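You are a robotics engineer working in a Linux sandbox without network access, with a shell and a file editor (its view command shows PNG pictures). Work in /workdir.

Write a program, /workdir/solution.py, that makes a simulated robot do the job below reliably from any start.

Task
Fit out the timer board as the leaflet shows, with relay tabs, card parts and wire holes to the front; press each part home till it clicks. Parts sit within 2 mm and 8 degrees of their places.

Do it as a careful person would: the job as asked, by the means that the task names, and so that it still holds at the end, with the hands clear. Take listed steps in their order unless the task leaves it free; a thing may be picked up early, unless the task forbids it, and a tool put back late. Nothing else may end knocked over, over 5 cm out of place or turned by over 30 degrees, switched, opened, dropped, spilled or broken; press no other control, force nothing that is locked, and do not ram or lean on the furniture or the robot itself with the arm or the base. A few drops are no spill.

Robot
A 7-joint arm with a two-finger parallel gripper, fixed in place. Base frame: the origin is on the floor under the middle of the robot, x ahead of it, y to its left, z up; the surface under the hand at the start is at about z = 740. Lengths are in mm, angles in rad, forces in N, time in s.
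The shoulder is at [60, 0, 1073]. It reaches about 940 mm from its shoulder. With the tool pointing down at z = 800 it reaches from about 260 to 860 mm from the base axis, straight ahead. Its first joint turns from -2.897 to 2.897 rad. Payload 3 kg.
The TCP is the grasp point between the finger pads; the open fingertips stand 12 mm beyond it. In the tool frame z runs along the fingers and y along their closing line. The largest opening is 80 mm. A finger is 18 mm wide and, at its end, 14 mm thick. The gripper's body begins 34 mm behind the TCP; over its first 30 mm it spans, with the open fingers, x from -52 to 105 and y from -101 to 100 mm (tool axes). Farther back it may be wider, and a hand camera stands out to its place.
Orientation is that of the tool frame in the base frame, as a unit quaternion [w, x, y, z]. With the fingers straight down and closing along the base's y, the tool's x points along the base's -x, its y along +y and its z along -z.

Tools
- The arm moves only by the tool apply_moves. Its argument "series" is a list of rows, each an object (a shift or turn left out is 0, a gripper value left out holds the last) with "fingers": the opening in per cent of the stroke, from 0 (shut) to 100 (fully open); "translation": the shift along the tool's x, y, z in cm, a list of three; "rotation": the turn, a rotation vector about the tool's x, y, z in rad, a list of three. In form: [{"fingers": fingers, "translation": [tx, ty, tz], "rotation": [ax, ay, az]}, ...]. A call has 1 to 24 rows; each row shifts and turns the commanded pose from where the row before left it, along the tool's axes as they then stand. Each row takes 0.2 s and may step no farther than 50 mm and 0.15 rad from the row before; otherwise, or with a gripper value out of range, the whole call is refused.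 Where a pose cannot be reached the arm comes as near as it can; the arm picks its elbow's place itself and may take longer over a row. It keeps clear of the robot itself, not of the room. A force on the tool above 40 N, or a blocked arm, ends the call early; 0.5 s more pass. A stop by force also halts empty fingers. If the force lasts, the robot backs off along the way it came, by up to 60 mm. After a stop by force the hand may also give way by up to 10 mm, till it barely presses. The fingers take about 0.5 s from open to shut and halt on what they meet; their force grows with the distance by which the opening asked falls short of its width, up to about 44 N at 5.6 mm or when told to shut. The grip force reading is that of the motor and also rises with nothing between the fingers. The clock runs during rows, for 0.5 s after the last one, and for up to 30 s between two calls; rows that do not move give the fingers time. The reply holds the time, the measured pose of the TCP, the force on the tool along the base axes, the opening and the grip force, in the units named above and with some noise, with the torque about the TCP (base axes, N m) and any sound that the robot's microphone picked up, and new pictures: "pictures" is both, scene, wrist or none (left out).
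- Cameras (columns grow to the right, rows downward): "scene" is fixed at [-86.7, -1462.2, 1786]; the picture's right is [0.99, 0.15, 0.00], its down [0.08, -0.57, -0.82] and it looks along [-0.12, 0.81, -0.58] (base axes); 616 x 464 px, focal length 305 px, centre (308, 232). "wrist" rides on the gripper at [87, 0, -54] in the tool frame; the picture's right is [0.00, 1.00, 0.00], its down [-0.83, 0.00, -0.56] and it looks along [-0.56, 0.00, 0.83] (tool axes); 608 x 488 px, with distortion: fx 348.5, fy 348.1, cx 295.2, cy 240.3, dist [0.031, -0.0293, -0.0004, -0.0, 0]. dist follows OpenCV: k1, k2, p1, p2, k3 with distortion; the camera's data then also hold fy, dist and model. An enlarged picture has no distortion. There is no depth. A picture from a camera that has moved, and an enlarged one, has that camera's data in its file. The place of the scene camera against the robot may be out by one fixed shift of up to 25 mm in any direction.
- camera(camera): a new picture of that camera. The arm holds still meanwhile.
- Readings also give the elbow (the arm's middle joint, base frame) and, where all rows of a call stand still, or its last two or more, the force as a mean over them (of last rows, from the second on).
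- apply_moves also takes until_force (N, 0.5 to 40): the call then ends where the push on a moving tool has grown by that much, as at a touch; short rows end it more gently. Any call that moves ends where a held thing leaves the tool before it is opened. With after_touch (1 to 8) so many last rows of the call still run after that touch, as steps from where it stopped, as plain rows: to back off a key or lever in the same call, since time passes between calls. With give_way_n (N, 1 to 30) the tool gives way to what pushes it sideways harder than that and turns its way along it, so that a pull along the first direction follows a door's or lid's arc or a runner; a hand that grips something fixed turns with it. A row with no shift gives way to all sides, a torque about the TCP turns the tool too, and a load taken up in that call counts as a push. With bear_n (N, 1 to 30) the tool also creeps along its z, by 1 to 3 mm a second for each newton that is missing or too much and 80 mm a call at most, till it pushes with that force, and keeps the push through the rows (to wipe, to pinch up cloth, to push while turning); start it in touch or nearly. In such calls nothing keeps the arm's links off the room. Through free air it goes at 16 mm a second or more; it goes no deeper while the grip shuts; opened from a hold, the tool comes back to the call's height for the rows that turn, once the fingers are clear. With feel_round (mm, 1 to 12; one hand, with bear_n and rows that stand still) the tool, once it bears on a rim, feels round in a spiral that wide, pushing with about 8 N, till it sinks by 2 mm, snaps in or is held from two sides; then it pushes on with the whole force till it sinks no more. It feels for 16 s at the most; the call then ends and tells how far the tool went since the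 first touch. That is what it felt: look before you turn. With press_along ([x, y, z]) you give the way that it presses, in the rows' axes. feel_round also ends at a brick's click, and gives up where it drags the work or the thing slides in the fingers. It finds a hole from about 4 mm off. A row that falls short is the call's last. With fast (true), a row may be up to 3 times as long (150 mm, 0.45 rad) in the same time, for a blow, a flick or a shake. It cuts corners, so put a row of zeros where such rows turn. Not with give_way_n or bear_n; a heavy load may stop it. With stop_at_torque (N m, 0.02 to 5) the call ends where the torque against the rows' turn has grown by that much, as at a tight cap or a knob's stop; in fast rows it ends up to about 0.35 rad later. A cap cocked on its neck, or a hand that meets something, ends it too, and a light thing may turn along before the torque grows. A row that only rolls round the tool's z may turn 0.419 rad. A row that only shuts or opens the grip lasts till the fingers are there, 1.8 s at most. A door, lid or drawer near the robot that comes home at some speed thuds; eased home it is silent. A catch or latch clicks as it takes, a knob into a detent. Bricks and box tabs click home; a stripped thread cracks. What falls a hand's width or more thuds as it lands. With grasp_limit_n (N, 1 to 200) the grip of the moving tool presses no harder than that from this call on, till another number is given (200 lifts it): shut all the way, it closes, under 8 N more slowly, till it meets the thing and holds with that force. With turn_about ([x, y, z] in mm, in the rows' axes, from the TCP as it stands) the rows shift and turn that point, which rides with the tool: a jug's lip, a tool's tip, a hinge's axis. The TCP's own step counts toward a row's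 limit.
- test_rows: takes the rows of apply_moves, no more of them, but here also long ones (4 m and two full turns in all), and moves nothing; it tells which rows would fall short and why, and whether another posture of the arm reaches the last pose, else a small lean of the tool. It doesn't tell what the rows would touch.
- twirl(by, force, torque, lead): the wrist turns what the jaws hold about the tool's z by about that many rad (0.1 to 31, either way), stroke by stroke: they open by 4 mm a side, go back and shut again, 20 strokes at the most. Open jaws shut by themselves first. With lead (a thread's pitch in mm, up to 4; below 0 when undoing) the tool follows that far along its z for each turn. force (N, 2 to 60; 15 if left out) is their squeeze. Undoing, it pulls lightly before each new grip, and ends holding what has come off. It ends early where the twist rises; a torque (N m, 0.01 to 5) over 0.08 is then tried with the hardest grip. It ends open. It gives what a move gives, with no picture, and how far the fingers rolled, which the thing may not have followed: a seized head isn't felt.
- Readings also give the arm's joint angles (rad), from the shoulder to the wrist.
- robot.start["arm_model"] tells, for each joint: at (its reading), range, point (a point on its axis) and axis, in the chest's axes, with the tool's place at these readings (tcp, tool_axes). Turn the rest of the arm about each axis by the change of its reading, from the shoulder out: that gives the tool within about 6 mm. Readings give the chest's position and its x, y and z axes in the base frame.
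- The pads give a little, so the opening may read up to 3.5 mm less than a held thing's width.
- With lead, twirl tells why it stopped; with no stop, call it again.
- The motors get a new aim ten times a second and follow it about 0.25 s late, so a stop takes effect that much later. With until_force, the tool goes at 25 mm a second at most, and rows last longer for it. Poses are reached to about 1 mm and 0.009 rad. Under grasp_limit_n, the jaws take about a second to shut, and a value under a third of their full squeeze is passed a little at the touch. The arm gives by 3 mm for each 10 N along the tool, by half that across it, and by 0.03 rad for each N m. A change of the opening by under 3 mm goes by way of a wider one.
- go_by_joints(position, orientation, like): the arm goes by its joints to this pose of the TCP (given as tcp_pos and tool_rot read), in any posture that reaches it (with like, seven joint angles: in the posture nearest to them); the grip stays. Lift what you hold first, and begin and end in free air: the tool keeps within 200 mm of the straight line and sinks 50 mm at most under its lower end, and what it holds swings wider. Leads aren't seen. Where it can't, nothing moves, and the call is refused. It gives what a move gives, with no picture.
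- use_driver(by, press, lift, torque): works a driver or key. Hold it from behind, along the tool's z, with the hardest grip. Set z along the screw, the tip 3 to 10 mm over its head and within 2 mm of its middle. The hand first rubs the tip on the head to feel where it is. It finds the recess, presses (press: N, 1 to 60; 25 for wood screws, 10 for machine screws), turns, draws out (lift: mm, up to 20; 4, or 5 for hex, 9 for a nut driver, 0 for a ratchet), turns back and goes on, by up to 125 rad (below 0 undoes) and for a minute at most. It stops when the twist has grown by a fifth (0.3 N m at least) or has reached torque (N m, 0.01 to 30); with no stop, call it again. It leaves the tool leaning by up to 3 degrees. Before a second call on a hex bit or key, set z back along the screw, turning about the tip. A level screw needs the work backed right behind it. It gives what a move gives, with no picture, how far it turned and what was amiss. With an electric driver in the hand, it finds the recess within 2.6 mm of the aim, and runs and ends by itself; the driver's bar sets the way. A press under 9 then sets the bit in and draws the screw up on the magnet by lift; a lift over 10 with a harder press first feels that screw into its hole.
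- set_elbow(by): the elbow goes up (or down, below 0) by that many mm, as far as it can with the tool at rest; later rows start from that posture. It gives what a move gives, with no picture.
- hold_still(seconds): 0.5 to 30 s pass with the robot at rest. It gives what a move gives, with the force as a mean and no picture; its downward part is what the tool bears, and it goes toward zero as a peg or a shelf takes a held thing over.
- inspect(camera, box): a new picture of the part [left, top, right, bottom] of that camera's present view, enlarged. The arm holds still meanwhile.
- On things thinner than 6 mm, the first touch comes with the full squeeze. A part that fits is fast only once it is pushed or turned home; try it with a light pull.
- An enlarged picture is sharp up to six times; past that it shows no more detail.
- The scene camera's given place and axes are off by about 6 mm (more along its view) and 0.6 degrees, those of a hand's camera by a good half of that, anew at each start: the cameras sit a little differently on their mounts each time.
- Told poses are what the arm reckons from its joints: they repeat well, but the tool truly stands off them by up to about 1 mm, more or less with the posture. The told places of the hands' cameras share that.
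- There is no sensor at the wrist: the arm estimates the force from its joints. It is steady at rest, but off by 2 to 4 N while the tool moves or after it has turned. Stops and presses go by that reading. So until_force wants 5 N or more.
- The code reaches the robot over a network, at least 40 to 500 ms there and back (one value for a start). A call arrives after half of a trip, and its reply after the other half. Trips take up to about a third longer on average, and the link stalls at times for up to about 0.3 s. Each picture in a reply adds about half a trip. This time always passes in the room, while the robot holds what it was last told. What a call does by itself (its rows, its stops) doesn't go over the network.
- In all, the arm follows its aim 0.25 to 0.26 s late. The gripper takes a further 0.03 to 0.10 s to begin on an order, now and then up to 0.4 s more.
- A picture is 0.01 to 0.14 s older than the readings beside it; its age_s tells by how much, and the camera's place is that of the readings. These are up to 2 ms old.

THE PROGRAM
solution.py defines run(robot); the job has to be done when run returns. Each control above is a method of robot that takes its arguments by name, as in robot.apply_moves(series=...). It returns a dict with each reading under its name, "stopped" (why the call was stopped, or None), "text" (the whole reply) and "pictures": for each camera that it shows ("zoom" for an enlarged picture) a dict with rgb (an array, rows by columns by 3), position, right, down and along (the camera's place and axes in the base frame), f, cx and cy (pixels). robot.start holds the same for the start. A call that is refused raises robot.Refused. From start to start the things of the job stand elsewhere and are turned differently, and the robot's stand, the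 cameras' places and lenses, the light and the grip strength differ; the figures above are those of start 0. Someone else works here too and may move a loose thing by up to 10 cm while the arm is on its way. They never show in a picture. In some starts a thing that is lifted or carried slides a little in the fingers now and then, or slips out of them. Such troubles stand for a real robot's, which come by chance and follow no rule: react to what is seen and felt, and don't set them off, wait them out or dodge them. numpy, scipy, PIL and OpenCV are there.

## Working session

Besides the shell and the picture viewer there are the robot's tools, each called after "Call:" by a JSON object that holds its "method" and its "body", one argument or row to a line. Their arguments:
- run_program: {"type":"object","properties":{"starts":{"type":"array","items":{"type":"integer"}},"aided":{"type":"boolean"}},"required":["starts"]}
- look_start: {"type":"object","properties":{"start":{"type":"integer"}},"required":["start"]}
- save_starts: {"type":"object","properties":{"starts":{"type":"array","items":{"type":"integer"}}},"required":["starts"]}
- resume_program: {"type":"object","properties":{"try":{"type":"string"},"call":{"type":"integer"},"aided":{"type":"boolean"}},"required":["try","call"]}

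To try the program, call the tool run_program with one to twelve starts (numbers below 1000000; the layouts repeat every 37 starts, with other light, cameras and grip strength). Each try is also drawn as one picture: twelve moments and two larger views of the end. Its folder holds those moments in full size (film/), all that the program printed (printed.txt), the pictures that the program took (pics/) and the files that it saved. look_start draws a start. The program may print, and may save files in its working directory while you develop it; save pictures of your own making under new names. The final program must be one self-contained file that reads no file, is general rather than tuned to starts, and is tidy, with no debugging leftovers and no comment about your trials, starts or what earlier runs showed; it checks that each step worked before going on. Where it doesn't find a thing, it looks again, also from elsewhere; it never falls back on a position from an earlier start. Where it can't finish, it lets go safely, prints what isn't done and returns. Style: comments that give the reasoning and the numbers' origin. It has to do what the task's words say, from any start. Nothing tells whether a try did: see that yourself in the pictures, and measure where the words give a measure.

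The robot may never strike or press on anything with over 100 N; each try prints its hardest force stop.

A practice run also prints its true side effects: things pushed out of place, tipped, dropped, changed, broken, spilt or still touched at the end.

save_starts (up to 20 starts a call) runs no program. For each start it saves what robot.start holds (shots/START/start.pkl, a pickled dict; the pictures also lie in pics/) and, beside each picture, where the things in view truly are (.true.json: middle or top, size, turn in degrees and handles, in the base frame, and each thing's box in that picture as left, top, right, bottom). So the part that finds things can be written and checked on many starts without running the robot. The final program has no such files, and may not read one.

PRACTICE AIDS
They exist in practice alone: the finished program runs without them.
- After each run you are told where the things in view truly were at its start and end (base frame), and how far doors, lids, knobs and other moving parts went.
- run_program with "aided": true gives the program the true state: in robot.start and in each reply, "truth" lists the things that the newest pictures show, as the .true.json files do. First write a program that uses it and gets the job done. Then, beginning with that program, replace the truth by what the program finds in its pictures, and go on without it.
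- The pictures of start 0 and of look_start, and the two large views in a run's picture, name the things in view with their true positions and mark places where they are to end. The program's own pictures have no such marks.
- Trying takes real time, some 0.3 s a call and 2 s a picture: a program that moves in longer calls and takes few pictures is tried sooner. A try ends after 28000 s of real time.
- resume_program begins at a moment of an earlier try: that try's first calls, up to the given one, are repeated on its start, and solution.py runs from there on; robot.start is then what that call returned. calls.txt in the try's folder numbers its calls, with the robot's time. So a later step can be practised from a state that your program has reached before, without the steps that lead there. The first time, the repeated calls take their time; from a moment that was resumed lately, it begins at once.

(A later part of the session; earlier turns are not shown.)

```bash
cd /workdir && cat src/70_plan.py dev/plantest.py
```

```text
# ---------------------------------------------------------------------------------------------
# Planning how to hold a part. All sockets leave room only for fingers in front of and behind the
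# part. Where it can't be taken that way, or doesn't stand upright, it is first set down elsewhere.
# ---------------------------------------------------------------------------------------------
PLAY = 6.0                              # how much wider than the part the fingers open
STEEPEST = np.radians(61)               # the hand's lean at which it meets the bench
REGRASP = 2.5                           # the cost of setting a part down; an easy grasp costs about 0.5


class Grip:
    """A way to hold a part: the tool's pose in the part's frame, and the width between the pads."""

    def __init__(self, tool, width, cost=0.0):
        self.tool, self.width, self.cost = tool, width, cost


@functools.cache
def grips_of(kind, every):
    """The usual grips (from above, across the depth), or every one. Those turned alike are adjacent."""
    quarters = (0,) if kind.round_about is not None else (0, 1, 2, 3) if every else (0, 2)
    grips, itself = [], Obstacles(kind.solids)
    for quarter, pitch in itertools.product(quarters, range(-180, 180, 5) if every else range(-30, 31, 10)):
        rotation, width = tool_rotation(quarter * np.pi / 2, np.radians(pitch)), kind.hold[1 - quarter % 2]
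        # The fingertips pass the middle of the piece held by 12 mm less `back`: the deeper, the safer.
        # Off the pads' middle, a grip gets past a neighbour, or keeps a leaning hand off the bench.
        holds = [(0, back) for back in (6, 8, 10)]
        holds += [(aside, back) for aside in (-5, -2.5, 2.5, 5) for back in (7, 9, 10.5) if every]
        shifts = np.array([(aside, 0, -back) for aside, back in holds])
        centred = pose(kind.hold[2] * Z, rotation)
        clear = itself.clearance(HAND + finger_solids(width + PLAY), centred, shifts) > 1
        grips += [Grip(centred @ pose(shift), width, 0.035 * (shift[2] + 6) ** 2 + 0.03 * shift[0] ** 2)
                  for shift in shifts[clear]]
    return grips


class Station:
    """A pose that a part rests in: each grip's cost there (inf: impossible), and the twin it is for."""

    def __init__(self, arm, obstacles, kind, frame, grips):
        self.costs, self.frames = np.full(len(grips), np.inf), np.zeros((len(grips), 4, 4))
        middle = carry(frame, kind.middle)
        by_fingers, by_hand = obstacles.near(middle, 75), obstacles.near(middle, 280)
        for _, group in itertools.groupby(range(len(grips)), key=lambda n: grips[n].tool[:3, :3].tobytes()):
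            group = np.array(list(group))
            base = grips[group[0]]
            shifts = carry(inv(base.tool), [grips[number].tool[:3, 3] for number in group])
            for twin in kind.twins:
                tool = frame @ twin @ base.tool
                lean, roll = np.arccos(np.clip(-tool[2, 2], -1, 1)), abs(tool[2, 1])
                if lean > STEEPEST or roll > (0.6 if kind.round_about is None else 0.2):
                    continue
                fingers = by_fingers.clearance(finger_solids(base.width + PLAY), tool, shifts)
                if fingers.max() < 0.4:
                    continue
                body = by_hand.clearance(HAND, tool, shifts)
                costs = 1.2 * lean + 3 * roll + (1 - fingers / 3).clip(0) + 1.5 * (1 - body / 12).clip(0)
                costs[(fingers < 0.4) | (body < 2)] = np.inf
                joints = arm.posture(tool) if np.any(costs < self.costs[group]) else None
                if joints is not None and obstacles.room(arm.forearm(joints)).min() > 62:
                    eye = carry(tool, CAMERA_ON_TOOL[:3, 3]) + 25 * Z
                    costs += arm.strain(joints) + 0.6 * by_fingers.hide(eye, middle + 4 * Z)
                    better = costs < self.costs[group]
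                    self.costs[group[better]], self.frames[group[better]] = costs[better], frame @ twin


def free_spots(scene, obstacles, count):
    """The roomiest spots of the bench within easy reach, well apart."""
    grid = np.array([(x, y, 0) for x in range(BENCH_LEFT + 55, BENCH_RIGHT - 54, 10)
                     for y in range(BENCH_FRONT + 50, 70, 10)], float)
    spots = carry(scene.board, grid)
    standing = Obstacles([solid for solid in obstacles.solids if solid.corners[:, 2].max() > spots[0, 2] + 1])
    room = standing.room(spots + 4 * Z)
    merit = np.where(room > 30, room.clip(0, 60) - 0.1 * (abs(norm(spots[:, :2], axis=1) - 600) - 100).clip(0), 0)
    chosen = []
    while len(chosen) < count and merit.max() > 0:
        chosen.append(grid[merit.argmax()])
        merit[norm(spots - spots[merit.argmax()], axis=1) < 110] = 0
    return chosen


def resting_places(scene, obstacles, part, attitude):
    """Free poses that a part can be left in."""
    kind = part.kind
    nests = {PIN: PIN_NESTS, RED_CARD: CARD_NESTS, PURPLE_CARD: CARD_NESTS, FUSE: FUSE_NESTS}.get(kind)
    if nests and attitude == "upright":
        # A pin is let go with a good half of its stem in the holder, and drops the rest of the way.
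        frames = [scene.board @ pose(nest + 4 * Z * (kind is PIN), turn(yaw * Z))
                  for nest in nests for yaw in ((0, np.pi) if kind.round_about is None else (0,))]
        return [frame for frame in frames if all(norm(other.middle - carry(frame, kind.middle)) > 15
                                                 for other in scene.parts if other is not part)]
    if nests and kind is not PIN:
        return []
    spins = [turn(quarter * np.pi / 2 * Z) for quarter in range(1 if kind is PIN else 4)]
    # A lying part has its top to the left or right, as the free strips of the bench run that way.
    tips = {"upright": (0,), "lying": (-np.pi / 2, np.pi / 2), "upside down": (np.pi,)}[attitude]
    frames = []
    for spot, tip, spin in itertools.product(free_spots(scene, obstacles, 2), tips, spins):
        rotation = turn(tip * Y) @ spin
        centred = rotation @ kind.middle * (1, 1, 0) + (kind.corners @ rotation[2]).min() * Z
        frames.append(scene.board @ pose(spot - centred, rotation))
    return frames


class Move:
    """Take a part that rests at `start` with a grip, and leave it at `end`."""

    def __init__(self, cost, grip, start, end, final):
        self.cost, self.grip, self.start, self.end, self.final = cost, grip, start, end, final


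def plan(scene, part, goal, ignored=()):
    """The first move of the cheapest way to bring a part to a pose, or None."""
    kind, obstacles = part.kind, scene.obstacles([part, *ignored])
    for every in (False, True):
        grips = grips_of(kind, every)
        start, end = (Station(scene.arm, obstacles, kind, frame, grips) for frame in (part.frame, goal))
        own = np.array([grip.cost for grip in grips])
        if (own + start.costs + end.costs).min() < 1.5 + REGRASP:
            break
    if np.isinf(start.costs.min()) or np.isinf(end.costs.min()):
        return None
    # Backwards from the goal: what it costs, with the part held in each grip, to finish by a station.
    to_finish = [(end, own + end.costs)]
    for attitude in ("upright", "lying", "upside down"):
        cheapest = min((start.costs + costs).min() for _, costs in to_finish)
        if cheapest < (1.5 + REGRASP if attitude == "upright" else np.inf):
            break
        onward = np.min([costs for _, costs in to_finish], 0)
        for frame in resting_places(scene, obstacles, part, attitude):
            station = Station(scene.arm, obstacles, kind, frame, grips)
            to_finish.append((station, own + station.costs + REGRASP + (station.costs + onward).min()))
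    station, costs = min(to_finish, key=lambda way: (start.costs + way[1]).min())
    best = (start.costs + costs).argmin()
    if np.isinf(start.costs[best] + costs[best]):
        return None
    return Move(start.costs[best] + costs[best], grips[best], start.frames[best], station.frames[best],
                station is end)


def plan_aside(scene, part, grips, start_costs=0):
    """The cheapest of some grips to leave a part somewhere free with: its number and the pose there."""
    obstacles = scene.obstacles([part])
    for attitude in ("upright", "lying", "upside down"):
        stations = [Station(scene.arm, obstacles, part.kind, frame, grips)
                    for frame in resting_places(scene, obstacles, part, attitude)]
        costs = np.array([station.costs + start_costs for station in stations])
        if np.isfinite(costs).any():
            station, number = np.unravel_index(costs.argmin(), costs.shape)
            return number, stations[station].frames[number]
    return None, None
exec(open('dev/load.py').read())
class R: pass
def truth_scene(s):
    r=R(); r.start=pickle.load(open(f'shots/{s}/start.pkl','rb')); a=Arm(r)
    t=json.load(open(f'shots/{s}/pics/000_scene.true.json'))['things']+json.load(open(f'shots/{s}/pics/000_wrist.true.json'))['things']
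    T=list({(x['name'],tuple(x['centre'])):x for x in t}.values())
    c=[x for x in T if 'red disp' in x['name']][0]; board=pose((*c['centre'][:2],740),turn(Z*np.radians(c['yaw'])))@pose((235,6,0))
    sc=Scene.__new__(Scene); sc.arm=a; sc.parts=[]; sc.held=None; sc.board=board; sc.leaflet=board@pose((0,125,0))
    for x in T:
        if x['name']=='leaflet': sc.leaflet=pose((*x['centre'][:2],740),turn(Z*np.radians(x['yaw'])))@pose((0,-94,0))
        k=[k for k in KINDS if k.name.split()[0] in x['name'] and k.name.split()[-1] in x['name'] or (k is DISH and 'ball' in x['name'])]
        if not k: continue
        k=k[0]; Rm=turn(Z*np.radians(x['yaw'])); tilt=x.get('tilt',0)
        if k is FUSE: F=board@pose(min(FUSE_NESTS,key=lambda n:norm(carry(board,n)-x['centre'])))
        elif 'card' in k.name: F=board@pose(CARD_NESTS[k is PURPLE_CARD],turn(.06*X))
        else:
            if k is not DISH and tilt>3: Rm=Rm@turn(np.radians(tilt)*(Y if k is BLOCKS[1] and s==7 or tilt<30 else X))
            F=pose(x['centre'],Rm)@pose(-k.middle); F[2,3]+=x['foot_top_z'][0]-carry(F,k.corners)[:,2].min() if k is not DISH else 740-F[2,3]
        sc.parts.append(Part(k,levelled(k,F)))
    return sc
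def desc(sc,F): G=inv(sc.board)@F; return f"{G[:3,3].round()} tilt {np.degrees(angle_between(G[:3,2],Z)):.0f}"
def lean(F): return round(np.degrees(angle_between(F[:3,2],-Z)))
def simulate(sc,s,verbose=False):
    job=Job.__new__(Job); job.scene=sc; job.arm=sc.arm; job.surveys=0; sc.survey=lambda a:[]; sc.take_stock=lambda s:None
    for kind,seat in STEPS:
        for n in range(5):
            t=time.time()
            if not any(p.kind is kind and not p.seated for p in sc.parts): break
            was=[desc(sc,p.frame) for p in sc.parts if p.kind is kind and not p.seated]
            try: part,m=job.next_move(kind,sc.board@pose(seat))
            except Trouble as e: print(s,kind.name,was,'FAIL',round(time.time()-t)); break
            if verbose or m.cost>2.5 or not m.final or time.time()-t>8: print(s,part.kind.name,desc(sc,part.frame),'->','home' if m.final else desc(sc,m.end),f'cost {m.cost:.1f} leans',lean(m.start@m.grip.tool),lean(m.end@m.grip.tool),m.grip.tool[:3,3].round(1),f'{time.time()-t:.0f}s',flush=True)
            part.frame=m.end
            if m.final: part.seated=True; break
            if kind is PIN and part.frame[2,2]>.9: part.frame=shifted(part.frame,-4*Z)
            part.frame=levelled(part.kind,part.frame)
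if __name__=='__main__':
    for s in map(int,sys.argv[1:]): simulate(truth_scene(s),s)
```

```bash
cd /workdir && cat src/80_job.py src/40_arm.py
```

```text
# ---------------------------------------------------------------------------------------------
# The job
# ---------------------------------------------------------------------------------------------
class Job:
    def __init__(self, arm):
        self.arm, self.scene, self.surveys = arm, Scene(arm), 0
        self.scene.get_bearings()

    def fit_part(self, kind, seat):
        """Bring a part of a kind home. Each round acts on what is seen then, whatever went before."""
        scene, last = self.scene, None
        for _ in range(12):
            try:
                part, move = self.next_move(kind, scene.board @ pose(seat))
                self.pick(part, move)
                if move.final:
                    return self.press_home(move.end, move.grip.width)
                self.set_down(move.end, move.grip.width)
            except Trouble as trouble:
                print(f"{kind.name}: {trouble}")
                last = trouble
                self.free_hand()
        raise Trouble(f"the {kind.name} wouldn't go home ({last})")

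    def next_move(self, kind, goal):
        """The part to move next, and how: one of the kind, or else a neighbour that is in its way."""
        scene = self.scene
        loose = [part for part in scene.parts if part.kind.hold and not part.seated]
        if not any(part.kind is kind for part in loose):
            self.surveys += 1
            scene.take_stock(scene.survey(self.surveys - 1))
            loose = [part for part in scene.parts if part.kind.hold and not part.seated]
        wanted = sorted((part for part in loose if part.kind is kind), key=lambda part: norm(part.frame - goal))
        if not wanted:
            raise Trouble("none is to be seen")
        for part in wanted:
            on_seat = [other for other in loose if other is not part
                       and Obstacles(other.solids).clearance(kind.solids, goal) < 2]
            move = None if on_seat else plan(scene, part, goal)
            if move:
                return part, move
        for part in wanted:
            distances = {other: min(norm(other.middle - part.middle), norm(other.middle - goal[:3, 3]))
                         for other in loose if other is not part}
            for other in sorted(distances, key=distances.get):
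                if distances[other] < 130 and plan(scene, part, goal, [other]):
                    grips = grips_of(other.kind, True)
                    start = Station(self.arm, scene.obstacles([other]), other.kind, other.frame, grips)
                    number, end = plan_aside(scene, other, grips, start.costs + [grip.cost for grip in grips])
                    if end is not None:
                        return other, Move(0, grips[number], start.frames[number], end, False)
        scene.parts = [part for part in scene.parts if part not in wanted]      # so it's looked at anew
        raise Trouble("no way to take it was found")

    # -- picking

    def pick(self, part, move):
        arm, scene, grip = self.arm, self.scene, move.grip
        part.frame = move.start
        scene.travel(shifted(part.frame @ grip.tool, 30 * Z), opening=grip.width + PLAY)
        # A last look, from the posture of the grasp: the part may have been moved meanwhile.
        shot = arm.zoom(part.middle, part.kind.size + 30)
        share, frame = refine([shot], part.kind, part.frame, [1.5, 1.5, 0.3, 0.01, 0.01, 0.05],
                              (2, 1, 0.5, 0.6), scene.around(part.middle, [part]))
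        if share < 0.45 or norm(carry(frame, part.kind.middle) - part.middle) > 4:
            self.look_again(part)
            raise Trouble("it isn't where it was")
        part.frame = frame
        tool = frame @ grip.tool
        arm.settle(shifted(tool, 20 * Z))
        if arm.shift(-20 * Z, step=3, until_force=8, rest=1) and arm.tool[2, 3] > tool[2, 3] + 1.5:
            arm.shift(30 * Z)
            self.look_again(part)
            raise Trouble("the hand met something on its way down")
        arm.settle(tool, within=0.5)
        arm.follow([], opening=0, rest=1)
        if not self.holds(grip.width):
            arm.follow([], opening=grip.width + PLAY, rest=1)
            arm.shift(30 * Z, step=8)
            self.look_again(part)
            raise Trouble("the fingers didn't close on it squarely")
        # The pads centre and square the part; only its place along their faces stays as it was.
        miss = (inv(arm.tool) @ tool)[:3, 3]
        scene.held, scene.in_hand = part, shifted(inv(grip.tool), miss * (1, 0, 1))
        if arm.shift(20 * Z, step=4, until_force=25):
            raise Trouble("it is stuck")

    def holds(self, width):
        """The pads give, so the opening reads 0.7 to 1.8 mm less than the width held."""
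        return max(width - 2.8, 0.4) < self.arm.gap < width + 0.5

    def look_again(self, part):
        scene = self.scene
        scene.parts.remove(part)
        scene.examine(part.middle, [kind for kind in KINDS if kind is part.kind or kind.hue and kind.hue == part.kind.hue])

    # -- placing

    def see_in_hand(self, width):
        """Measure the held part's pose in the hand, where it may have slid down or swung."""
        arm, scene, kind = self.arm, self.scene, self.scene.held.kind
        if not self.holds(width):
            raise Trouble("it has slipped in the fingers")
        middle = carry(scene.in_hand, kind.middle)
        shot = arm.zoom(carry(arm.tool, middle), kind.size + 25)
        blockers, down = scene.around(carry(arm.tool, middle)), shot.tool[:3, :3].T @ -Z * (1, 0, 1)

        def match(guess, reaches):
            def place(values, _):
                return shot.tool @ turned_about(middle, values[3:]) @ shifted(guess, values[:3])
            values, share = fit([shot], kind.solids, place, [0.7, 0.5, 1, 0.01, 0.04, 0.01], reaches, blockers)
            return share, inv(shot.tool) @ place(values, shot)

        guesses = [shifted(turned_about(4 * Z, swung * Y) @ scene.in_hand, slid * down)
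                   for slid in np.arange(-2, 13, 2) for swung in (-0.3, -0.15, 0, 0.15, 0.3)]
        likely = sorted((match(guess, (1.2,)) for guess in guesses), key=first, reverse=True)[:3]
        share, seen = match(scene.in_hand, (1.5, 0.8, 0.4, 0.5))
        share, seen = max([(share + 0.05, seen)] + [match(guess, (1.5, 0.8, 0.4, 0.5)) for _, guess in likely],
                          key=first)
        if share < 0.3:
            raise Trouble("it can't be made out in the fingers")
        scene.in_hand = seen

    def hover(self, goal, width, height):
        """Hold the part over a pose, checked by eye. Returns the tool's pose for the part to be there."""
        arm, scene = self.arm, self.scene
        for _ in range(3):
            planned = goal @ inv(scene.in_hand)
            scene.travel(shifted(planned, height * Z))
            self.see_in_hand(width)
            tool, obstacles = goal @ inv(scene.in_hand), scene.obstacles()
            if (obstacles.clearance(HAND, tool) < 1
                    or obstacles.clearance(finger_solids(width + PLAY - 2), tool) < -1):
                raise Trouble("as it is held now, the hand would be in the way")
            if norm(turn_vector(tool @ inv(planned))) < 0.1:
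                break
        return tool

    def press_home(self, goal, width):
        arm, scene, part = self.arm, self.scene, self.scene.held
        for attempt in range(3):
            tool = self.hover(goal, width, 22)
            # The arm's own error varies by up to 1 mm with its posture; the board as seen from here shows it.
            blockers = [solid for other in scene.parts if other is not part for solid in other.solids]
            blockers += moved(part.kind.solids, arm.tool @ scene.in_hand)
            here = pose(goal[:3, 3])
            values, share = fit([arm.look()], moved(BOARD, inv(here) @ scene.board), lambda v, _: nudged(here, v),
                                [0.7, 0.7, 0.5, 0.002, 0.002, 0.003], (1.5, 1, 0.6, 0.6), blockers)
            tool = shifted(tool, values[:3] * (share > 0.3))
            arm.settle(shifted(tool, 13 * Z))
            arm.sounds = ""
            # The catches give at 10 to 16 N, and the arm yields 1 mm to each 2 N.
            arm.shift(-25 * Z, step=1.2, until_force=9 if part.kind is SINK else 20)
            if part.kind is not SINK and "snap" not in arm.sounds and arm.tool[2, 3] < tool[2, 3] + 6.5:
                arm.shift(-5 * Z, step=1, until_force=10, rest=2)
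            short = arm.tool[2, 3] - tool[2, 3]
            arm.shift(max(arm.tool[2, 3] - arm.aim[2, 3] - 1, 0) * Z, step=3, rest=1)
            # The heat sink has no catch: it is home once it has sunk into its 5 mm deep frame.
            if short < 2 if part.kind is SINK else "snap" in arm.sounds:
                self.let_go(width)
                part.frame, part.seated = goal, True
                return
            print(f"{part.kind.name}: no click, {short:.1f} mm short")
            arm.shift((22 - short) * Z, step=3)
        raise Trouble("it doesn't click home")

    def set_down(self, goal, width):
        arm, part = self.arm, self.scene.held
        tool = self.hover(goal, width, 22)
        arm.settle(shifted(tool, 12 * Z))
        arm.shift(-12 * Z, step=1.2, until_force=6, rest=1)
        if arm.tool[2, 3] > tool[2, 3] + 3:
            arm.shift(20 * Z, step=4)
            raise Trouble("it met something as it was set down")
        self.let_go(width)
        self.look_again(part)

    def let_go(self, width):
        arm, scene = self.arm, self.scene
        scene.held.frame, scene.held = arm.tool @ scene.in_hand, None
        arm.follow([], opening=width + PLAY, rest=1)
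        arm.shift(30 * Z, step=8)

    def free_hand(self):
        """After trouble: leave what the fingers still hold on a free spot, lowered until it touches."""
        arm, scene, part = self.arm, self.scene, self.scene.held
        if part is None:
            return
        width = arm.gap + 1
        if arm.gap > 0.4:
            try:
                _, goal = plan_aside(scene, part, [Grip(inv(scene.in_hand), width)])
                if goal is not None:
                    return self.set_down(goal, width)
            except Trouble as trouble:
                print(f"{part.kind.name}: {trouble}")
        if scene.held is None:
            return
        if arm.gap > 0.4:
            spot = carry(scene.board, free_spots(scene, scene.obstacles(), 1)[0])
            scene.travel(pose(spot + 75 * Z, tool_rotation(heading_of(scene.board) + np.pi)))
            arm.shift(-65 * Z, step=3, until_force=6)
            self.let_go(width)
            self.look_again(part)
        else:
            scene.parts.remove(part)
            scene.held = None
            arm.follow([], opening=OPEN / 2, rest=1)

    def withdraw(self):
        """Hand empty, open, and well above the board."""
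        self.free_hand()
        self.scene.look_at((0, -40, 35), 0, 0.2, 350)


def run(robot):
    job, steps = None, list(STEPS)
    try:
        job = Job(Arm(robot))
        while steps:
            job.fit_part(*steps[0])
            steps.pop(0)
    except (Trouble, robot.Refused) as trouble:
        print(f"Stopped: {trouble}. Not fitted: {', '.join(kind.name for kind, _ in steps)}.")
    try:
        if job:
            job.withdraw()
    except (Trouble, robot.Refused) as trouble:
        print(f"The hand couldn't be withdrawn: {trouble}.")
    if not steps:
        print("All parts are fitted.")


# ---------------------------------------------------------------------------------------------
# The arm
# ---------------------------------------------------------------------------------------------
TOOL_DOWN = np.diag([-1.0, 1.0, -1.0])
OPEN = 80.0
BENCH_Z = 740.0                         # roughly, from the description; calibration measures it


class Trouble(Exception):
    """A step didn't work; whoever catches this looks again and retries."""


def tool_rotation(heading, pitch=0.0):
    """Fingers down, the camera looking towards `heading`; pitch > 0 turns its gaze downward."""
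    return turn(heading * Z) @ TOOL_DOWN @ turn(pitch * Y)


def heading_and_lean(tool):
    """A tool's pose as the turn of its last joint's sense (unwrapped) and a lean from upright."""
    lean = swing(-Z, tool[:3, 2])
    heading = heading_of(turn(-lean) @ tool[:3, :3] @ TOOL_DOWN)
    # The last joint allows -2.08 to 3.65 rad from the arm's own direction: 0.79 is the middle.
    middle = np.arctan2(tool[1, 3], tool[0, 3]) + 0.79
    return middle + wrap(heading - middle), lean


class Arm:
    """Moves the tool to poses in the base frame and keeps the latest readings."""

    def __init__(self, robot):
        self.robot, self.camera = robot, Camera()
        self.model = robot.start["arm_model"]
        self.chest = np.array(robot.start["chest position"])
        self.range = np.array(self.model["range"])
        self.offset, self.sounds, self.opening = np.zeros(3), "", OPEN
        self.take(robot.start)
        self.aim = self.tool

    def take(self, reply):
        """Note a reply. The tool's pose is kept consistent with the told place of the camera."""
        if "tcp_pos" in reply:
            self.reply, self.gap = reply, reply["finger_gap"]
            w, *vector = reply["tool_rot"]
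            self.told = pose(reply["tcp_pos"], Rotation.from_quat([*vector, w]).as_matrix())
        self.sounds += str(reply.get("heard") or "")
        pictures = reply.get("pictures") or {}
        picture = pictures.get("zoom") or pictures.get("wrist")
        if picture:
            self.shot = Shot(picture, self.camera, None, self.gap)
            self.shot.tool = self.shot.told @ inv(CAMERA_ON_TOOL)
            self.offset = self.shot.tool[:3, 3] - self.told[:3, 3]
            self.told[:3, :3] = self.shot.tool[:3, :3]
        return reply

    @property
    def tool(self):
        return shifted(self.told, self.offset)

    @property
    def force(self):
        return np.array(self.reply.get("mean force", self.reply["force"]), float)

    # -- kinematics

    def forward(self, joints):
        """The tool's pose at some joint angles, and each joint's axis and a point on it."""
        frame, axes, points = pose(self.chest), [], []
        for axis, point, angle in zip(self.model["axis"], self.model["point"], joints - self.model["at"]):
            axes.append(frame[:3, :3] @ axis)
            points.append(carry(frame, point))
            frame = frame @ turned_about(point, angle * np.array(axis))
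        tool = frame @ pose(self.model["tcp"], np.transpose(self.model["tool_axes"]))
        return tool, np.array(axes), np.array(points)

    def posture(self, tool):
        """Joint angles for a pose, with the elbow up and clear of all limits; None if there are none."""
        direction = np.arctan2(tool[1, 3], tool[0, 3])
        joints = np.array([direction, 0.4, 0, 2.0, 0, 0.7, direction - heading_and_lean(tool)[0]])
        low, high = self.range.T + np.array([[0.06], [-0.06]])
        low[3] = 0.62                   # a straighter elbow is too near the end of the arm's reach
        weights, ease = np.array([1, 1, 1, 300, 300, 300]), np.array([1, 1, 0.5, 1, 1, 1, 1])
        for _ in range(25):
            joints = joints.clip(low, high)
            now, axes, points = self.forward(joints)
            miss = weights * np.r_[tool[:3, 3] - now[:3, 3], turn_vector(tool @ inv(now))]
            if norm(miss) < 1:
                return joints if abs(joints[2]) < 1.0 else None
            jacobian = weights[:, None] * np.c_[np.cross(axes, now[:3, 3] - points), axes].T * ease
            step = jacobian.T @ np.linalg.solve(jacobian @ jacobian.T + 100 * np.eye(6), miss)
            joints = joints + step * ease / max(1, abs(step).max() / 0.4)
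        return None

    def strain(self, joints):
        """0 in an easy posture; it grows near the joints' limits and with a stretched elbow."""
        margins = np.minimum(joints - self.range[:, 0], self.range[:, 1] - joints)
        return 2.5 * np.sum((0.4 - margins).clip(0)) + 2.5 * max(0.95 - joints[3], 0)

    def forearm(self, joints):
        """Points inside the forearm and the wrist's side housing; neither is over 62 mm from one."""
        _, axes, points = self.forward(joints)
        return [points[5] + (points[3] - points[5]) * along + axes[5] * aside
                for along in (0, 0.25, 0.5) for aside in (-70, 0, 70)]

    # -- motion

    def follow(self, path, opening=None, rest=0, picture=False, **options):
        """Send a list of poses as rows. Returns why the motion stopped early, or None."""
        if opening is not None:
            self.opening = float(np.clip(opening, 0, OPEN))
        path = list(path) + [path[-1] if len(path) else self.aim] * rest
        while path:
            batch, path, rows = path[:24], path[24:], []
            for before, after in zip([self.aim] + batch, batch):
                step = inv(before) @ after
                rows.append({"translation": (step[:3, 3] / 10).tolist(),
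                             "rotation": turn_vector(step).tolist(), "fingers": self.opening / OPEN * 100})
            pictures = "wrist" if picture and not path else "none"
            reply = self.take(self.robot.apply_moves(series=rows, pictures=pictures, **options))
            self.aim = batch[-1]
            if reply["stopped"] or "out of reach" in reply["text"] or "bear_n" in options:
                self.aim = self.tool
                return reply["stopped"] or ("out of reach" if "out of reach" in reply["text"] else None)
        return None

    @staticmethod
    def line(start, end, step=45.0):
        """Poses from start to end, the last joint turning the way that its range allows."""
        (heading, lean), (end_heading, end_lean) = heading_and_lean(start), heading_and_lean(end)
        shift = end[:3, 3] - start[:3, 3]
        count = int(max(norm(shift) / step, np.hypot(end_heading - heading, norm(end_lean - lean)) / 0.125)) + 1
        return [pose(start[:3, 3] + shift * s,
                     turn(lean + (end_lean - lean) * s) @ tool_rotation(heading + (end_heading - heading) * s))
                for s in np.arange(1, count + 1) / count]

    def go(self, *targets, step=45.0, rest=1, **options):
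        """Move freely through some poses; anything that stops the arm on the way is trouble."""
        # Joint friction leaves the tool about 0.5 mm off its aim: meet the reading half way.
        drift = self.tool @ inv(self.aim)
        self.aim = pose((self.aim[:3, 3] + self.tool[:3, 3]) / 2,
                        turn(turn_vector(drift) / 2) @ self.aim[:3, :3])
        path = []
        for target in targets:
            path += self.line(path[-1] if path else self.aim, target, step)
        stopped = self.follow(path, rest=rest, **options)
        if stopped:
            raise Trouble(f"the arm stopped on its way ({stopped})")

    def shift(self, by, step=45.0, **options):
        """Move by a vector from the present aim. Returns why it stopped early, or None."""
        count = int(norm(by) / step) + 1
        return self.follow([shifted(self.aim, np.array(by) * k / count) for k in range(1, count + 1)],
                           **options)

    def settle(self, target, within=0.3):
        """Work off what friction leaves of the way to a pose."""
        for _ in range(4):
            miss, twist = target[:3, 3] - self.tool[:3, 3], turn_vector(target @ inv(self.tool))
            if norm(miss) < within and norm(twist) < 0.008:
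                return
            twist = twist * (0.7 if norm(twist) > 0.006 else 0)
            self.follow(self.line(self.aim, pose(self.aim[:3, 3] + miss, turn(twist) @ self.aim[:3, :3])))

    # -- pictures

    def look(self):
        self.take(self.robot.camera(camera="wrist"))
        return self.shot

    def zoom(self, point, span):
        """An enlarged picture, about `span` mm high, round a point."""
        seen = carry(inv(self.tool @ CAMERA_ON_TOOL @ self.camera.mount), point)
        lens = self.robot.start["pictures"]["wrist"]
        size = np.array(lens["rgb"].shape[1::-1])
        half = size / 2 * np.clip(span * lens["f"] / seen[2] / size[1], 1 / 6, 0.95)
        middle = np.clip(seen[:2] / seen[2] * lens["f"] + (lens["cx"], lens["cy"]), half, size - half)
        corners = [int(v) for v in (*(middle - half), *(middle + half))]
        self.take(self.robot.inspect(camera="wrist", box=corners))
        return self.shot


def viewing_pose(point, heading, pitch, distance):
    """The tool pose that has a point in the middle of the picture, at a distance."""
    rotation = tool_rotation(heading, pitch)
    return pose(point - rotation @ carry(CAMERA_ON_TOOL, distance * Z), rotation)
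```

```bash
cd /workdir && cat src/60_scene.py src/50_bench.py
```

```text
# ---------------------------------------------------------------------------------------------
# The scene: what is where, moving through it, and finding the parts in it
# ---------------------------------------------------------------------------------------------
# The six ways to rest on a face, upright first.
ATTITUDES = [turn(np.pi / 2 * axis) for axis in (0 * X, X, -X, Y, -Y, 2 * X)]
RESTING = np.array([turn(yaw * Z) @ face for face in ATTITUDES for yaw in np.radians(np.arange(0, 360, 10))])
ASKEW = Rotation.random(3000, random_state=1).as_matrix()


class Part:
    def __init__(self, kind, frame):
        self.kind, self.frame, self.seated = kind, frame, False

    @property
    def solids(self):
        return moved(self.kind.solids, self.frame)

    @property
    def middle(self):
        return carry(self.frame, self.kind.middle)


def levelled(kind, frame):
    """Of a round part's equal poses, the one whose y axis is level."""
    if kind.round_about is None:
        return frame
    axis = frame[:3, :3] @ kind.round_about
    across = np.cross(Z, axis)
    if norm(across) < 0.05:
        return frame
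    spin = swing(frame[:3, 1], across * np.sign(across @ frame[:3, 1] or 1))
    return turned_about(carry(frame, kind.middle), spin) @ frame


def refine(shots, kind, frame, spread, reaches, blockers):
    """Fit a part's pose, from a guess and how far off (three shifts, three turns) that may be."""
    centred, back = frame @ pose(kind.middle), pose(-kind.middle)
    values, share = fit(shots, kind.solids, lambda v, _: nudged(centred, v) @ back, spread, reaches, blockers)
    return share, nudged(centred, values) @ back


def triangulate(shots, pixels):
    """The point nearest to one ray of each shot."""
    rays = [shot.rays(pixel) for shot, pixel in zip(shots, pixels)]
    across = [np.eye(3) - np.outer(ray, ray) / (ray @ ray) for ray in rays]
    return np.linalg.solve(sum(across), sum(a @ shot.eye for a, shot in zip(across, shots)))


def silhouette_guesses(shots, patches, kinds, rotations, count):
    """The kinds and poses whose silhouettes reach as far as the patches do, in 16 directions."""
    centre = triangulate(shots, [patch.mean(0) for patch in patches])
    compass = np.array([(np.cos(a), np.sin(a)) for a in np.arange(16) * np.pi / 8])
    walls, heights = [], []             # planes through the eye that touch a patch
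    for shot, patch in zip(shots, patches):
        reach = ((patch - shot.centre) @ compass.T).max(0) + 0.5
        normals = np.c_[compass, -reach / shot.f] @ shot.frame[:3, :3].T
        walls.append(normals / norm(normals, axis=1, keepdims=True))
        heights.append(walls[-1] @ (shot.eye - centre))
    walls, heights, guesses = np.vstack(walls), np.concatenate(heights), []
    for kind in kinds:
        corners = corners_of([solid for solid in kind.solids if solid.tone == kind.hue]) - kind.middle
        gaps = heights - np.array([(walls @ rotation @ corners.T).max(1) for rotation in rotations])
        weights = np.ones_like(gaps)
        for _ in range(4):              # reweighted, as glare or a neighbour may hide one side
            shifts = np.linalg.solve(np.einsum("rw,wi,wj->rij", weights, walls, walls),
                                     ((weights * gaps) @ walls)[..., None])[..., 0]
            misses = gaps - shifts @ walls.T
            weights = 1 / (1 + misses ** 2)
        scores = np.log1p(misses ** 2).mean(1) - 0.02 * rotations[:, 2, 2]      # upright wins a tie
        guesses += [(score, kind, pose(centre + shift, rotation) @ pose(-kind.middle))
                    for score, shift, rotation in zip(scores, shifts, rotations)]
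    chosen = []
    for _, kind, frame in sorted(guesses, key=first):
        axes = np.eye(3) if kind.round_about is None else kind.round_about
        if all(kind is not other or norm((frame - known)[:3, :3] @ axes) > 0.6 for other, known in chosen):
            chosen.append((kind, frame))
            if len(chosen) == count:
                break
    return chosen


class Scene:
    def __init__(self, arm):
        self.arm, self.parts = arm, []
        self.held, self.in_hand = None, None        # the part in the fingers, and its pose in the tool
        self.board, self.leaflet = find_board(arm), None

    # -- what is where

    def solids(self, without=()):
        solids = moved(BOARD + FIXTURES + [BENCH], self.board)
        if self.leaflet is not None:
            solids.append(LEAFLET_STAND.moved(self.leaflet))
        for part in self.parts:
            if part is not self.held and part not in without:
                solids += part.solids
        return solids

    def obstacles(self, without=()):
        return Obstacles(self.solids(without))

    def around(self, point, without=()):
        """What may hide something near a point."""
        return self.obstacles(without).near(point, 70).solids

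    def on_bench(self, point):
        x, y, _ = carry(inv(self.board), point)
        return BENCH_LEFT - 10 < x < BENCH_RIGHT + 10 and BENCH_FRONT - 10 < y < 280

    def missing(self, kind):
        return sum(step[0] is kind for step in STEPS) > sum(part.kind is kind for part in self.parts)

    # -- moving

    def travel(self, target, **options):
        """Up, across and down to a pose, as low as leaves room round the hand and its load."""
        arm, obstacles, bench = self.arm, self.obstacles(), self.board[2, 3]
        hand = HAND + finger_solids(round(max(arm.gap, options.get("opening", 0))))
        if self.held:
            hand = hand + moved(self.held.kind.solids, self.in_hand)
        corners = corners_of(hand)
        if abs(arm.reply["joint angles"][2]) > 0.55:        # the elbow has sagged to one side
            arm.take(arm.robot.set_elbow(by=200))

        def raised(tool, floor):
            return shifted(tool, max(bench + floor - carry(tool, corners)[:, 2].min(), 0) * Z)

        # 55 mm passes over any loose part, also one that has been moved since it was seen.
        for floor in (55, 85, 120, 160, 210, 280):
            path = [raised(tool, floor) for tool in [arm.aim] + arm.line(arm.aim, target, 20)]
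            height = max(tool[2, 3] for tool in path[1:-1] or path) if floor > 55 else 0
            ends = [shifted(tool, max(height - tool[2, 3], 0) * Z) for tool in (path[0], path[-1])]
            if all(obstacles.clearance(hand, tool) > 10 and carry(tool, corners)[:, 2].min() > bench + 50
                   for tool in arm.line(*ends, 20)):
                break
        # Repeating a corner makes the arm pause there, where it would otherwise cut it.
        corners = [tool for end, goal in zip(ends, (arm.aim, target)) for tool in
                   ([end, end] if end[2, 3] > goal[2, 3] + 1 else [end])]
        arm.go(*corners, target, **options)

    def viewpoints(self, point, headings, pitches, distance):
        """For each heading that allows it, a pose with a free sight of a point."""
        obstacles = self.obstacles([part for part in self.parts if norm(part.middle - point) < 12])
        for heading in headings:
            for pitch in pitches:
                tool = viewing_pose(point, heading, pitch, distance)
                joints = self.arm.posture(tool)
                if (joints is not None and self.arm.strain(joints) < 0.6
                        and obstacles.clearance(HAND + finger_solids(OPEN), tool) > 15
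                        and not obstacles.hide(carry(tool, CAMERA_ON_TOOL[:3, 3]), point + 4 * Z)):
                    yield heading, tool
                    break

    def look_at(self, spot, heading, pitch, distance):
        """A picture of a spot (board frame) from about a heading (from straight ahead), or None."""
        ahead = heading_of(self.board) + np.pi / 2
        for _, tool in self.viewpoints(carry(self.board, spot), ahead + heading + np.array([0, 0.3, -0.3]),
                                       pitch - np.array([0, 0.25, 0.5, 0.7]), distance):
            self.travel(tool, picture=True)
            return self.arm.shot
        return None

    # -- finding things

    def get_bearings(self):
        """Find the leaflet, calibrate the camera on the board, and find what lies about."""
        shots = self.survey(0)
        measure_colour_cast(self.arm.camera, shots, self.board)
        self.leaflet = find_leaflet(shots, self.board)
        close = [self.look_at((0, -5, 35), *view) for view in (
            (-1.3, 0.35, 230), (-0.7, -0.1, 220), (0, 0.5, 210), (0, -0.3, 230), (0.7, 0.1, 195), (1.5, 0.35, 230))]
        self.board = calibrate(self.arm.camera, shots + [shot for shot in close if shot], self.board)
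        self.leaflet = find_leaflet(shots, self.board)
        self.take_stock(shots)

    def survey(self, attempt):
        """Three pictures that cover the bench; each attempt sees it from another side."""
        y, heading, pitch = ((10, 0, 0.35), (-20, 1.3, 0.3), (60, 0, 0.1), (-20, -1.2, 0.3))[attempt % 4]
        shots = [self.look_at((x, y, 35), heading, pitch, 390) for x in (-270, 0, 270)]
        return [shot for shot in shots if shot]

    def printed_or_fingers(self, shot):
        """The mask of the fingers and the leaflet's pictures, which begin well above its foot."""
        return shot.cover(shot.fingers() + [LEAFLET.moved(self.leaflet @ pose((0, 12, 10)))], 3)

    def known(self, shot, hue):
        """The mask of all that is known to show a colour."""
        solids = [solid for part in self.parts if part.kind.hue == hue for solid in part.solids]
        if hue == "lime":
            solids += moved([box(*socket, poles * POLE + 3, 13, BOARD_TOP, RIM)
                             for poles, socket in enumerate(BLOCK_SOCKETS, 2)], self.board)
        hidden = self.printed_or_fingers(shot) | shot.cover(solids, int(2 + 1.5 * shot.scale(self.board[:3, 3])))
        if hue in ("orange", "yellow"):  # the board stands on brass pillars
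            hidden |= shot.cover([UNDER_BOARD.moved(self.board)]) & ~shot.cover([BOARD[0].moved(self.board)])
        return hidden

    def take_stock(self, shots):
        """Examine all that survey pictures show and the scene doesn't hold yet."""
        tried = []
        for shot, hue in itertools.product(shots, HUE_ANGLES):
            contacts = shot.cover(moved(BOARD[3:6], self.board))    # gold on green blurs to lime and yellow
            hidden = self.known(shot, hue) | contacts & (hue in ("lime", "yellow"))
            for patch in sorted(colour_patches(shot, hue, hidden), key=len, reverse=True):
                spot = shot.on_level(patch.mean(0), self.board[2, 3] + 22)
                explained = self.known(shot, hue)[patch[:, 1], patch[:, 0]].mean() > 0.5
                if (len(patch) / shot.scale(spot) ** 2 > 50 and self.on_bench(spot) and not explained
                        and shot.inside(patch, 2).all()
                        and not any(hue == other and norm(spot - place) < 20 for other, place in tried)):
                    tried.append((hue, spot))
                    self.examine(spot, [kind for kind in KINDS if kind.hue == hue])
        for kind in (FUSE, SINK):
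            for spot in self.metal_spots(shots, kind):
                if self.missing(kind) and all(norm(part.middle - spot) > 15 for part in self.parts):
                    self.examine(spot, [kind])

    def metal_spots(self, shots, kind):
        """Where a part without a colour may be: on plain faces, edges that nothing known explains."""
        if kind is FUSE:
            yield from carry(self.board, np.array(FUSE_NESTS) + kind.middle)
        if not self.missing(kind):
            return
        bench = box((BENCH_LEFT + BENCH_RIGHT) / 2, 40, BENCH_RIGHT - BENCH_LEFT - 16, -2 * BENCH_FRONT + 64, -1, 0)
        plates = [box(x, -15.5, 100, 180, 0, 5) for x in (RACK_X, TRAY_X)]
        faces = [box(x, -15.5, 90, 146, 4, 5) for x in (RACK_X, TRAY_X)]
        things = moved([solid for solid in BOARD[1:] + FIXTURES if solid.corners[:, 2].min() > 0], self.board)
        things += [solid for part in self.parts for solid in part.solids] + [LEAFLET_STAND.moved(self.leaflet)]
        peaks = []
        for shot in shots:
            def cover(solids, grow=0):
                return shot.cover(moved(solids, self.board), grow)
            rgb, scale = shot.rgb, shot.scale(self.board[:3, 3])
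            light = tone_of(rgb, "light")
            edges = (np.hypot(cv2.Sobel(light, -1, 1, 0), cv2.Sobel(light, -1, 0, 1)) / 0.25 - 0.4).clip(0, 1)
            plain = cover([bench]) & ~cover(plates + FIXTURES[:2], 5) | cover(faces)
            # The board has its print; there it is grey that stands out, though glare looks the same.
            odd = edges * plain + 0.3 * (tone_of(rgb, "green") < 0.06) * cover([box(0, 0, 220, 140, 19, 20)])
            odd = cv2.GaussianBlur(np.float32(odd * ~shot.cover(things + shot.fingers(), 5)), (0, 0),
                                   kind.size / 7 * scale)
            for row, column in np.argwhere((odd > 0.06) & (odd == cv2.dilate(odd, np.ones((25, 25))))):
                peaks.append((odd[row, column], shot.on_level((column, row), self.board[2, 3] + 15)))
        tried = []
        for _, spot in sorted(peaks, key=first, reverse=True):
            if len(tried) < 4 and all(norm(spot - other) > 30 for other in tried):
                tried.append(spot)
                yield spot

    def examine(self, spot, kinds):
        """Look closely at a spot from two sides, and add the part there to the scene."""
        hue, best, used = kinds[0].hue, (0, None, None), []
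        span = 50 + max(kind.size for kind in kinds) * 0.9
        now = heading_and_lean(self.arm.aim)[0]
        headings = sorted(np.arange(16) * np.pi / 8, key=lambda heading: abs(wrap(heading - now)))
        views, shots, patches = list(self.viewpoints(spot, headings, (0.1, -0.2, 0.4, -0.4), 210)), [], []
        for _ in range(4):
            heading = next((h for h, _ in views if all(abs(wrap(h - other)) > 1.1 for other in used[-1:])
                            and all(abs(wrap(h - other)) > 0.5 for other in used)), None)
            if heading is None:
                break
            used.append(heading)
            self.travel(dict(views)[heading])
            shot = self.arm.zoom(spot, span)
            if hue:
                near = [patch for patch in colour_patches(shot, hue, self.known(shot, hue))
                        if len(patch) / shot.scale(spot) ** 2 > 35]
                if not near and not shots and len(used) > 1:
                    break
                if not near:
                    continue
                patches.append(min(near, key=lambda patch: norm(patch.mean(0) - shot.project(spot))))
            shots.append(shot)
            if len(shots) > 1:
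                best = max(best, self.recognise(shots[-2:], patches[-2:], spot, kinds), key=first)
                if best[0] > 0.62 or best[0] < 0.3 and not hue:
                    break
        share, kind, frame = best
        if share < 0.45:
            return None
        part = Part(kind, levelled(kind, frame))
        self.parts = [other for other in self.parts if other.seated or norm(other.middle - part.middle) > 8]
        self.parts.append(part)
        return part

    def recognise(self, shots, patches, spot, kinds):
        """The best match to two close pictures: its share of outline found, its kind and its pose."""
        blockers, best = self.around(spot), (0, None, None)
        supports = Obstacles(blockers)

        def match(kind, frame, spread, reaches):
            share, frame = refine(shots, kind, frame, spread, reaches, blockers)
            corners = carry(frame, kind.corners)
            amiss = max(supports.room(corners).min(), self.board[2, 3] - corners[:, 2].min())
            return share - 0.3 * np.clip((amiss - 2) / 3, 0, 1), kind, frame    # afloat, or in the bench

        for rotations in (RESTING, ASKEW):
            if patches:
                guesses = silhouette_guesses(shots, patches, kinds, rotations, 8)
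            else:
                guesses = self.outline_guesses(shots, spot, kinds[0], rotations is ASKEW)
            rough = [match(kind, frame, [2, 2, 2, 0.15, 0.15, 0.15], (2.5, 1.2, 0.6)) for kind, frame in guesses]
            fine = [match(kind, frame, [1, 1, 1, 0.1, 0.1, 0.1], (1, 0.6, 0.4, 0.4))
                    for _, kind, frame in sorted(rough, key=first, reverse=True)[:3]]
            best = max(best, *fine, key=first)
            if best[0] > 0.62:
                break
        return best

    def outline_guesses(self, shots, spot, kind, askew):
        """Poses that match a metal part's outlines, at the heights that it may rest on."""
        found, others = [], [solid for part in self.parts for solid in part.solids]
        masks = [~shot.cover(shot.fingers() + others, 4)
                 & shot.cover([turned_piece([(-10, kind.size + 25), (10, kind.size + 25)]).moved(pose(spot))])
                 for shot in shots]
        for level in ((15, 20, 25, 30) if askew else (0, 5, 10)):
            grid = grid_around(pose((*spot[:2], self.board[2, 3] + level)), kind.size + 40, kind.size + 40, 0.8)
            found += match_outlines(shots, masks, flat_outlines(kind.solids), grid, np.radians(np.arange(0, 180, 4)))
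        return [(kind, frame) for _, frame in found]


# ---------------------------------------------------------------------------------------------
# Finding the board, calibrating the camera on it, and finding the leaflet
# ---------------------------------------------------------------------------------------------
def nudged(frame, values):
    """A pose shifted by values[:3] and turned about its own origin by values[3:6] (base axes)."""
    return pose(frame[:3, 3] + values[:3], turn(values[3:6]) @ frame[:3, :3])


def match_board(shot, centre, size, cell, headings):
    green = np.uint8(tone_of(shot.rgb, "green") > 0.1)
    near_green = cv2.dilate(green, np.ones((int(14 * shot.scale(centre)) + 3,) * 2)) > 0
    return match_outlines([shot], [near_green & ~shot.cover(shot.fingers(), 8)], flat_outlines(BOARD),
                          grid_around(pose(centre), size, size, cell), headings)[0]


def find_board(arm):
    """Look from where the hand is, then further and further to both sides."""
    start = np.arctan2(arm.tool[1, 3], arm.tool[0, 3])
    for side in (None, 0.5, -0.5, 1.0, -1.0, 0.0, 1.5, -1.5):
        if side is not None:
            now = np.arctan2(arm.tool[1, 3], arm.tool[0, 3])
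            arc = np.linspace(now, np.clip(start + side, -1.9, 1.9), 4)[1:]
            arm.go(*[pose((480 * np.cos(a), 480 * np.sin(a), BENCH_Z + 330), tool_rotation(a, 0.15))
                     for a in arc], picture=True)
        centre = arm.shot.on_level(arm.shot.centre, BENCH_Z) * (1, 1, 0) + BENCH_Z * Z
        facing = np.arctan2(centre[1], centre[0]) - np.pi / 2
        score, board = match_board(arm.shot, centre, 900, 2.5, facing + np.radians(np.arange(-90, 91, 3)))
        if score > 0.27:                # a board in view scores over 0.3, anything else under 0.2
            return board
    raise Trouble("the board is nowhere to be seen")


def calibrate(camera, shots, board):
    """Find the camera's true mount and lens, and the board's pose, from several views of it."""
    marks = corners_of([solid for solid in BOARD if solid.tone])
    sightings = []
    for shot in shots:
        # Each view is first matched by itself, as the told camera is several mm off.
        score, rough = match_board(shot, board[:3, 3], 360, 2.0,
                                   heading_of(board) + np.radians(np.arange(-4, 4.1, 2)))
        values, share = fit([shot], BOARD, lambda v, _: nudged(rough, v), [5, 5, 10, 0.01, 0.01, 0.03],
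                            (4, 3, 2, 1, 1))
        if score > 0.2 and share > 0.4:
            pixels = shot.project(carry(nudged(rough, values), marks))
            seen = shot.inside(pixels)
            sightings.append((shot, marks[seen], pixels[seen]))
    if len(sightings) < 5:
        raise Trouble("too few clear views of the board to calibrate the camera")

    def place(values, _=None):
        camera.mount, camera.lens = nudged(np.eye(4), values), 1 + values[6]
        return nudged(board, np.r_[values[7:10], 0, 0, values[10]])

    def misses(values):
        frame = place(values)
        return np.concatenate([(shot.project(carry(frame, points)) - pixels).ravel()
                               for shot, points, pixels in sightings])

    spread = np.array([6, 6, 6, 0.01, 0.01, 0.01, 0.005, 20, 20, 10, 0.05])
    values = least_squares(misses, np.zeros(11), x_scale=spread, loss="soft_l1").x
    values, share = fit([shot for shot, _, _ in sightings], BOARD, place, spread, (2, 1, 0.7, 0.5, 0.7),
                        start=values)
    if share < 0.5:
        raise Trouble("the board's outlines don't fit the pictures")
    return place(values)


def measure_colour_cast(camera, shots, board):
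    """The bench between the board and its neighbours is plain grey."""
    spots = carry(board, [(x, y, 0) for x in (-160, 155) for y in range(-90, 60, 6)])
    colours = []
    for shot in shots:
        pixels = shot.project(spots)
        columns, rows = np.int32(pixels[shot.inside(pixels, 2)]).T
        colours.append(shot.raw[rows, columns] + 1.0)
    colours = np.vstack(colours)
    camera.gains = np.float32(np.median(colours.mean(1, keepdims=True) / colours, 0))


def find_leaflet(shots, board):
    """The leaflet's pose: a coarse search for its bright foot and side edges, then a fit."""
    rim = [(x, 0, 1.5) for x in range(-195, 200, 15)]
    inward = [(0, 5, 7)] * len(rim)
    for side in (-1, 1):
        rim += [(210 * side, 190 * s, 265 * s) for s in np.linspace(0.03, 0.5, 8)]
        inward += [(-6 * side, 0, 0)] * 8
    rim, inward = np.array(rim, float), np.array(inward, float)
    offsets = np.array([(x, y, 0) for x in range(-200, 201, 5) for y in range(90, 240, 4)])
    lights = [cv2.GaussianBlur(tone_of(shot.rgb, "light"), (0, 0), 1.5) for shot in shots]
    counts = [np.float32(~shot.cover(shot.fingers() + moved(BOARD + FIXTURES, board), 3)) for shot in shots]
    best = (-np.inf, None)
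    for heading in np.radians(np.arange(-16, 17, 2)):
        facing, score = turn(heading * Z), 0
        for shot, light, count in zip(shots, lights, counts):
            pixels = [np.float32(shot.project(carry(board, offsets[:, None] + points @ facing.T)))
                      for points in (rim + inward, rim - inward * (1, 1, 0))]
            inner, outer, inner_counts, outer_counts = (
                cv2.remap(image, p[..., 0], p[..., 1], cv2.INTER_LINEAR) for image in (light, count) for p in pixels)
            score = score + np.sum((inner - outer).clip(-0.2, 0.2) * inner_counts * outer_counts, 1)
        best = max(best, (score.max(), board @ pose(offsets[score.argmax()], facing)), key=first)
    values, _ = fit(shots, [LEAFLET], lambda v, _: nudged(best[1], np.r_[v[:2], 0, 0, 0, v[2]]),
                    [10, 10, 0.05], (7, 5, 3, 3))
    return nudged(best[1], np.r_[values[:2], 0, 0, 0, values[2]])
```

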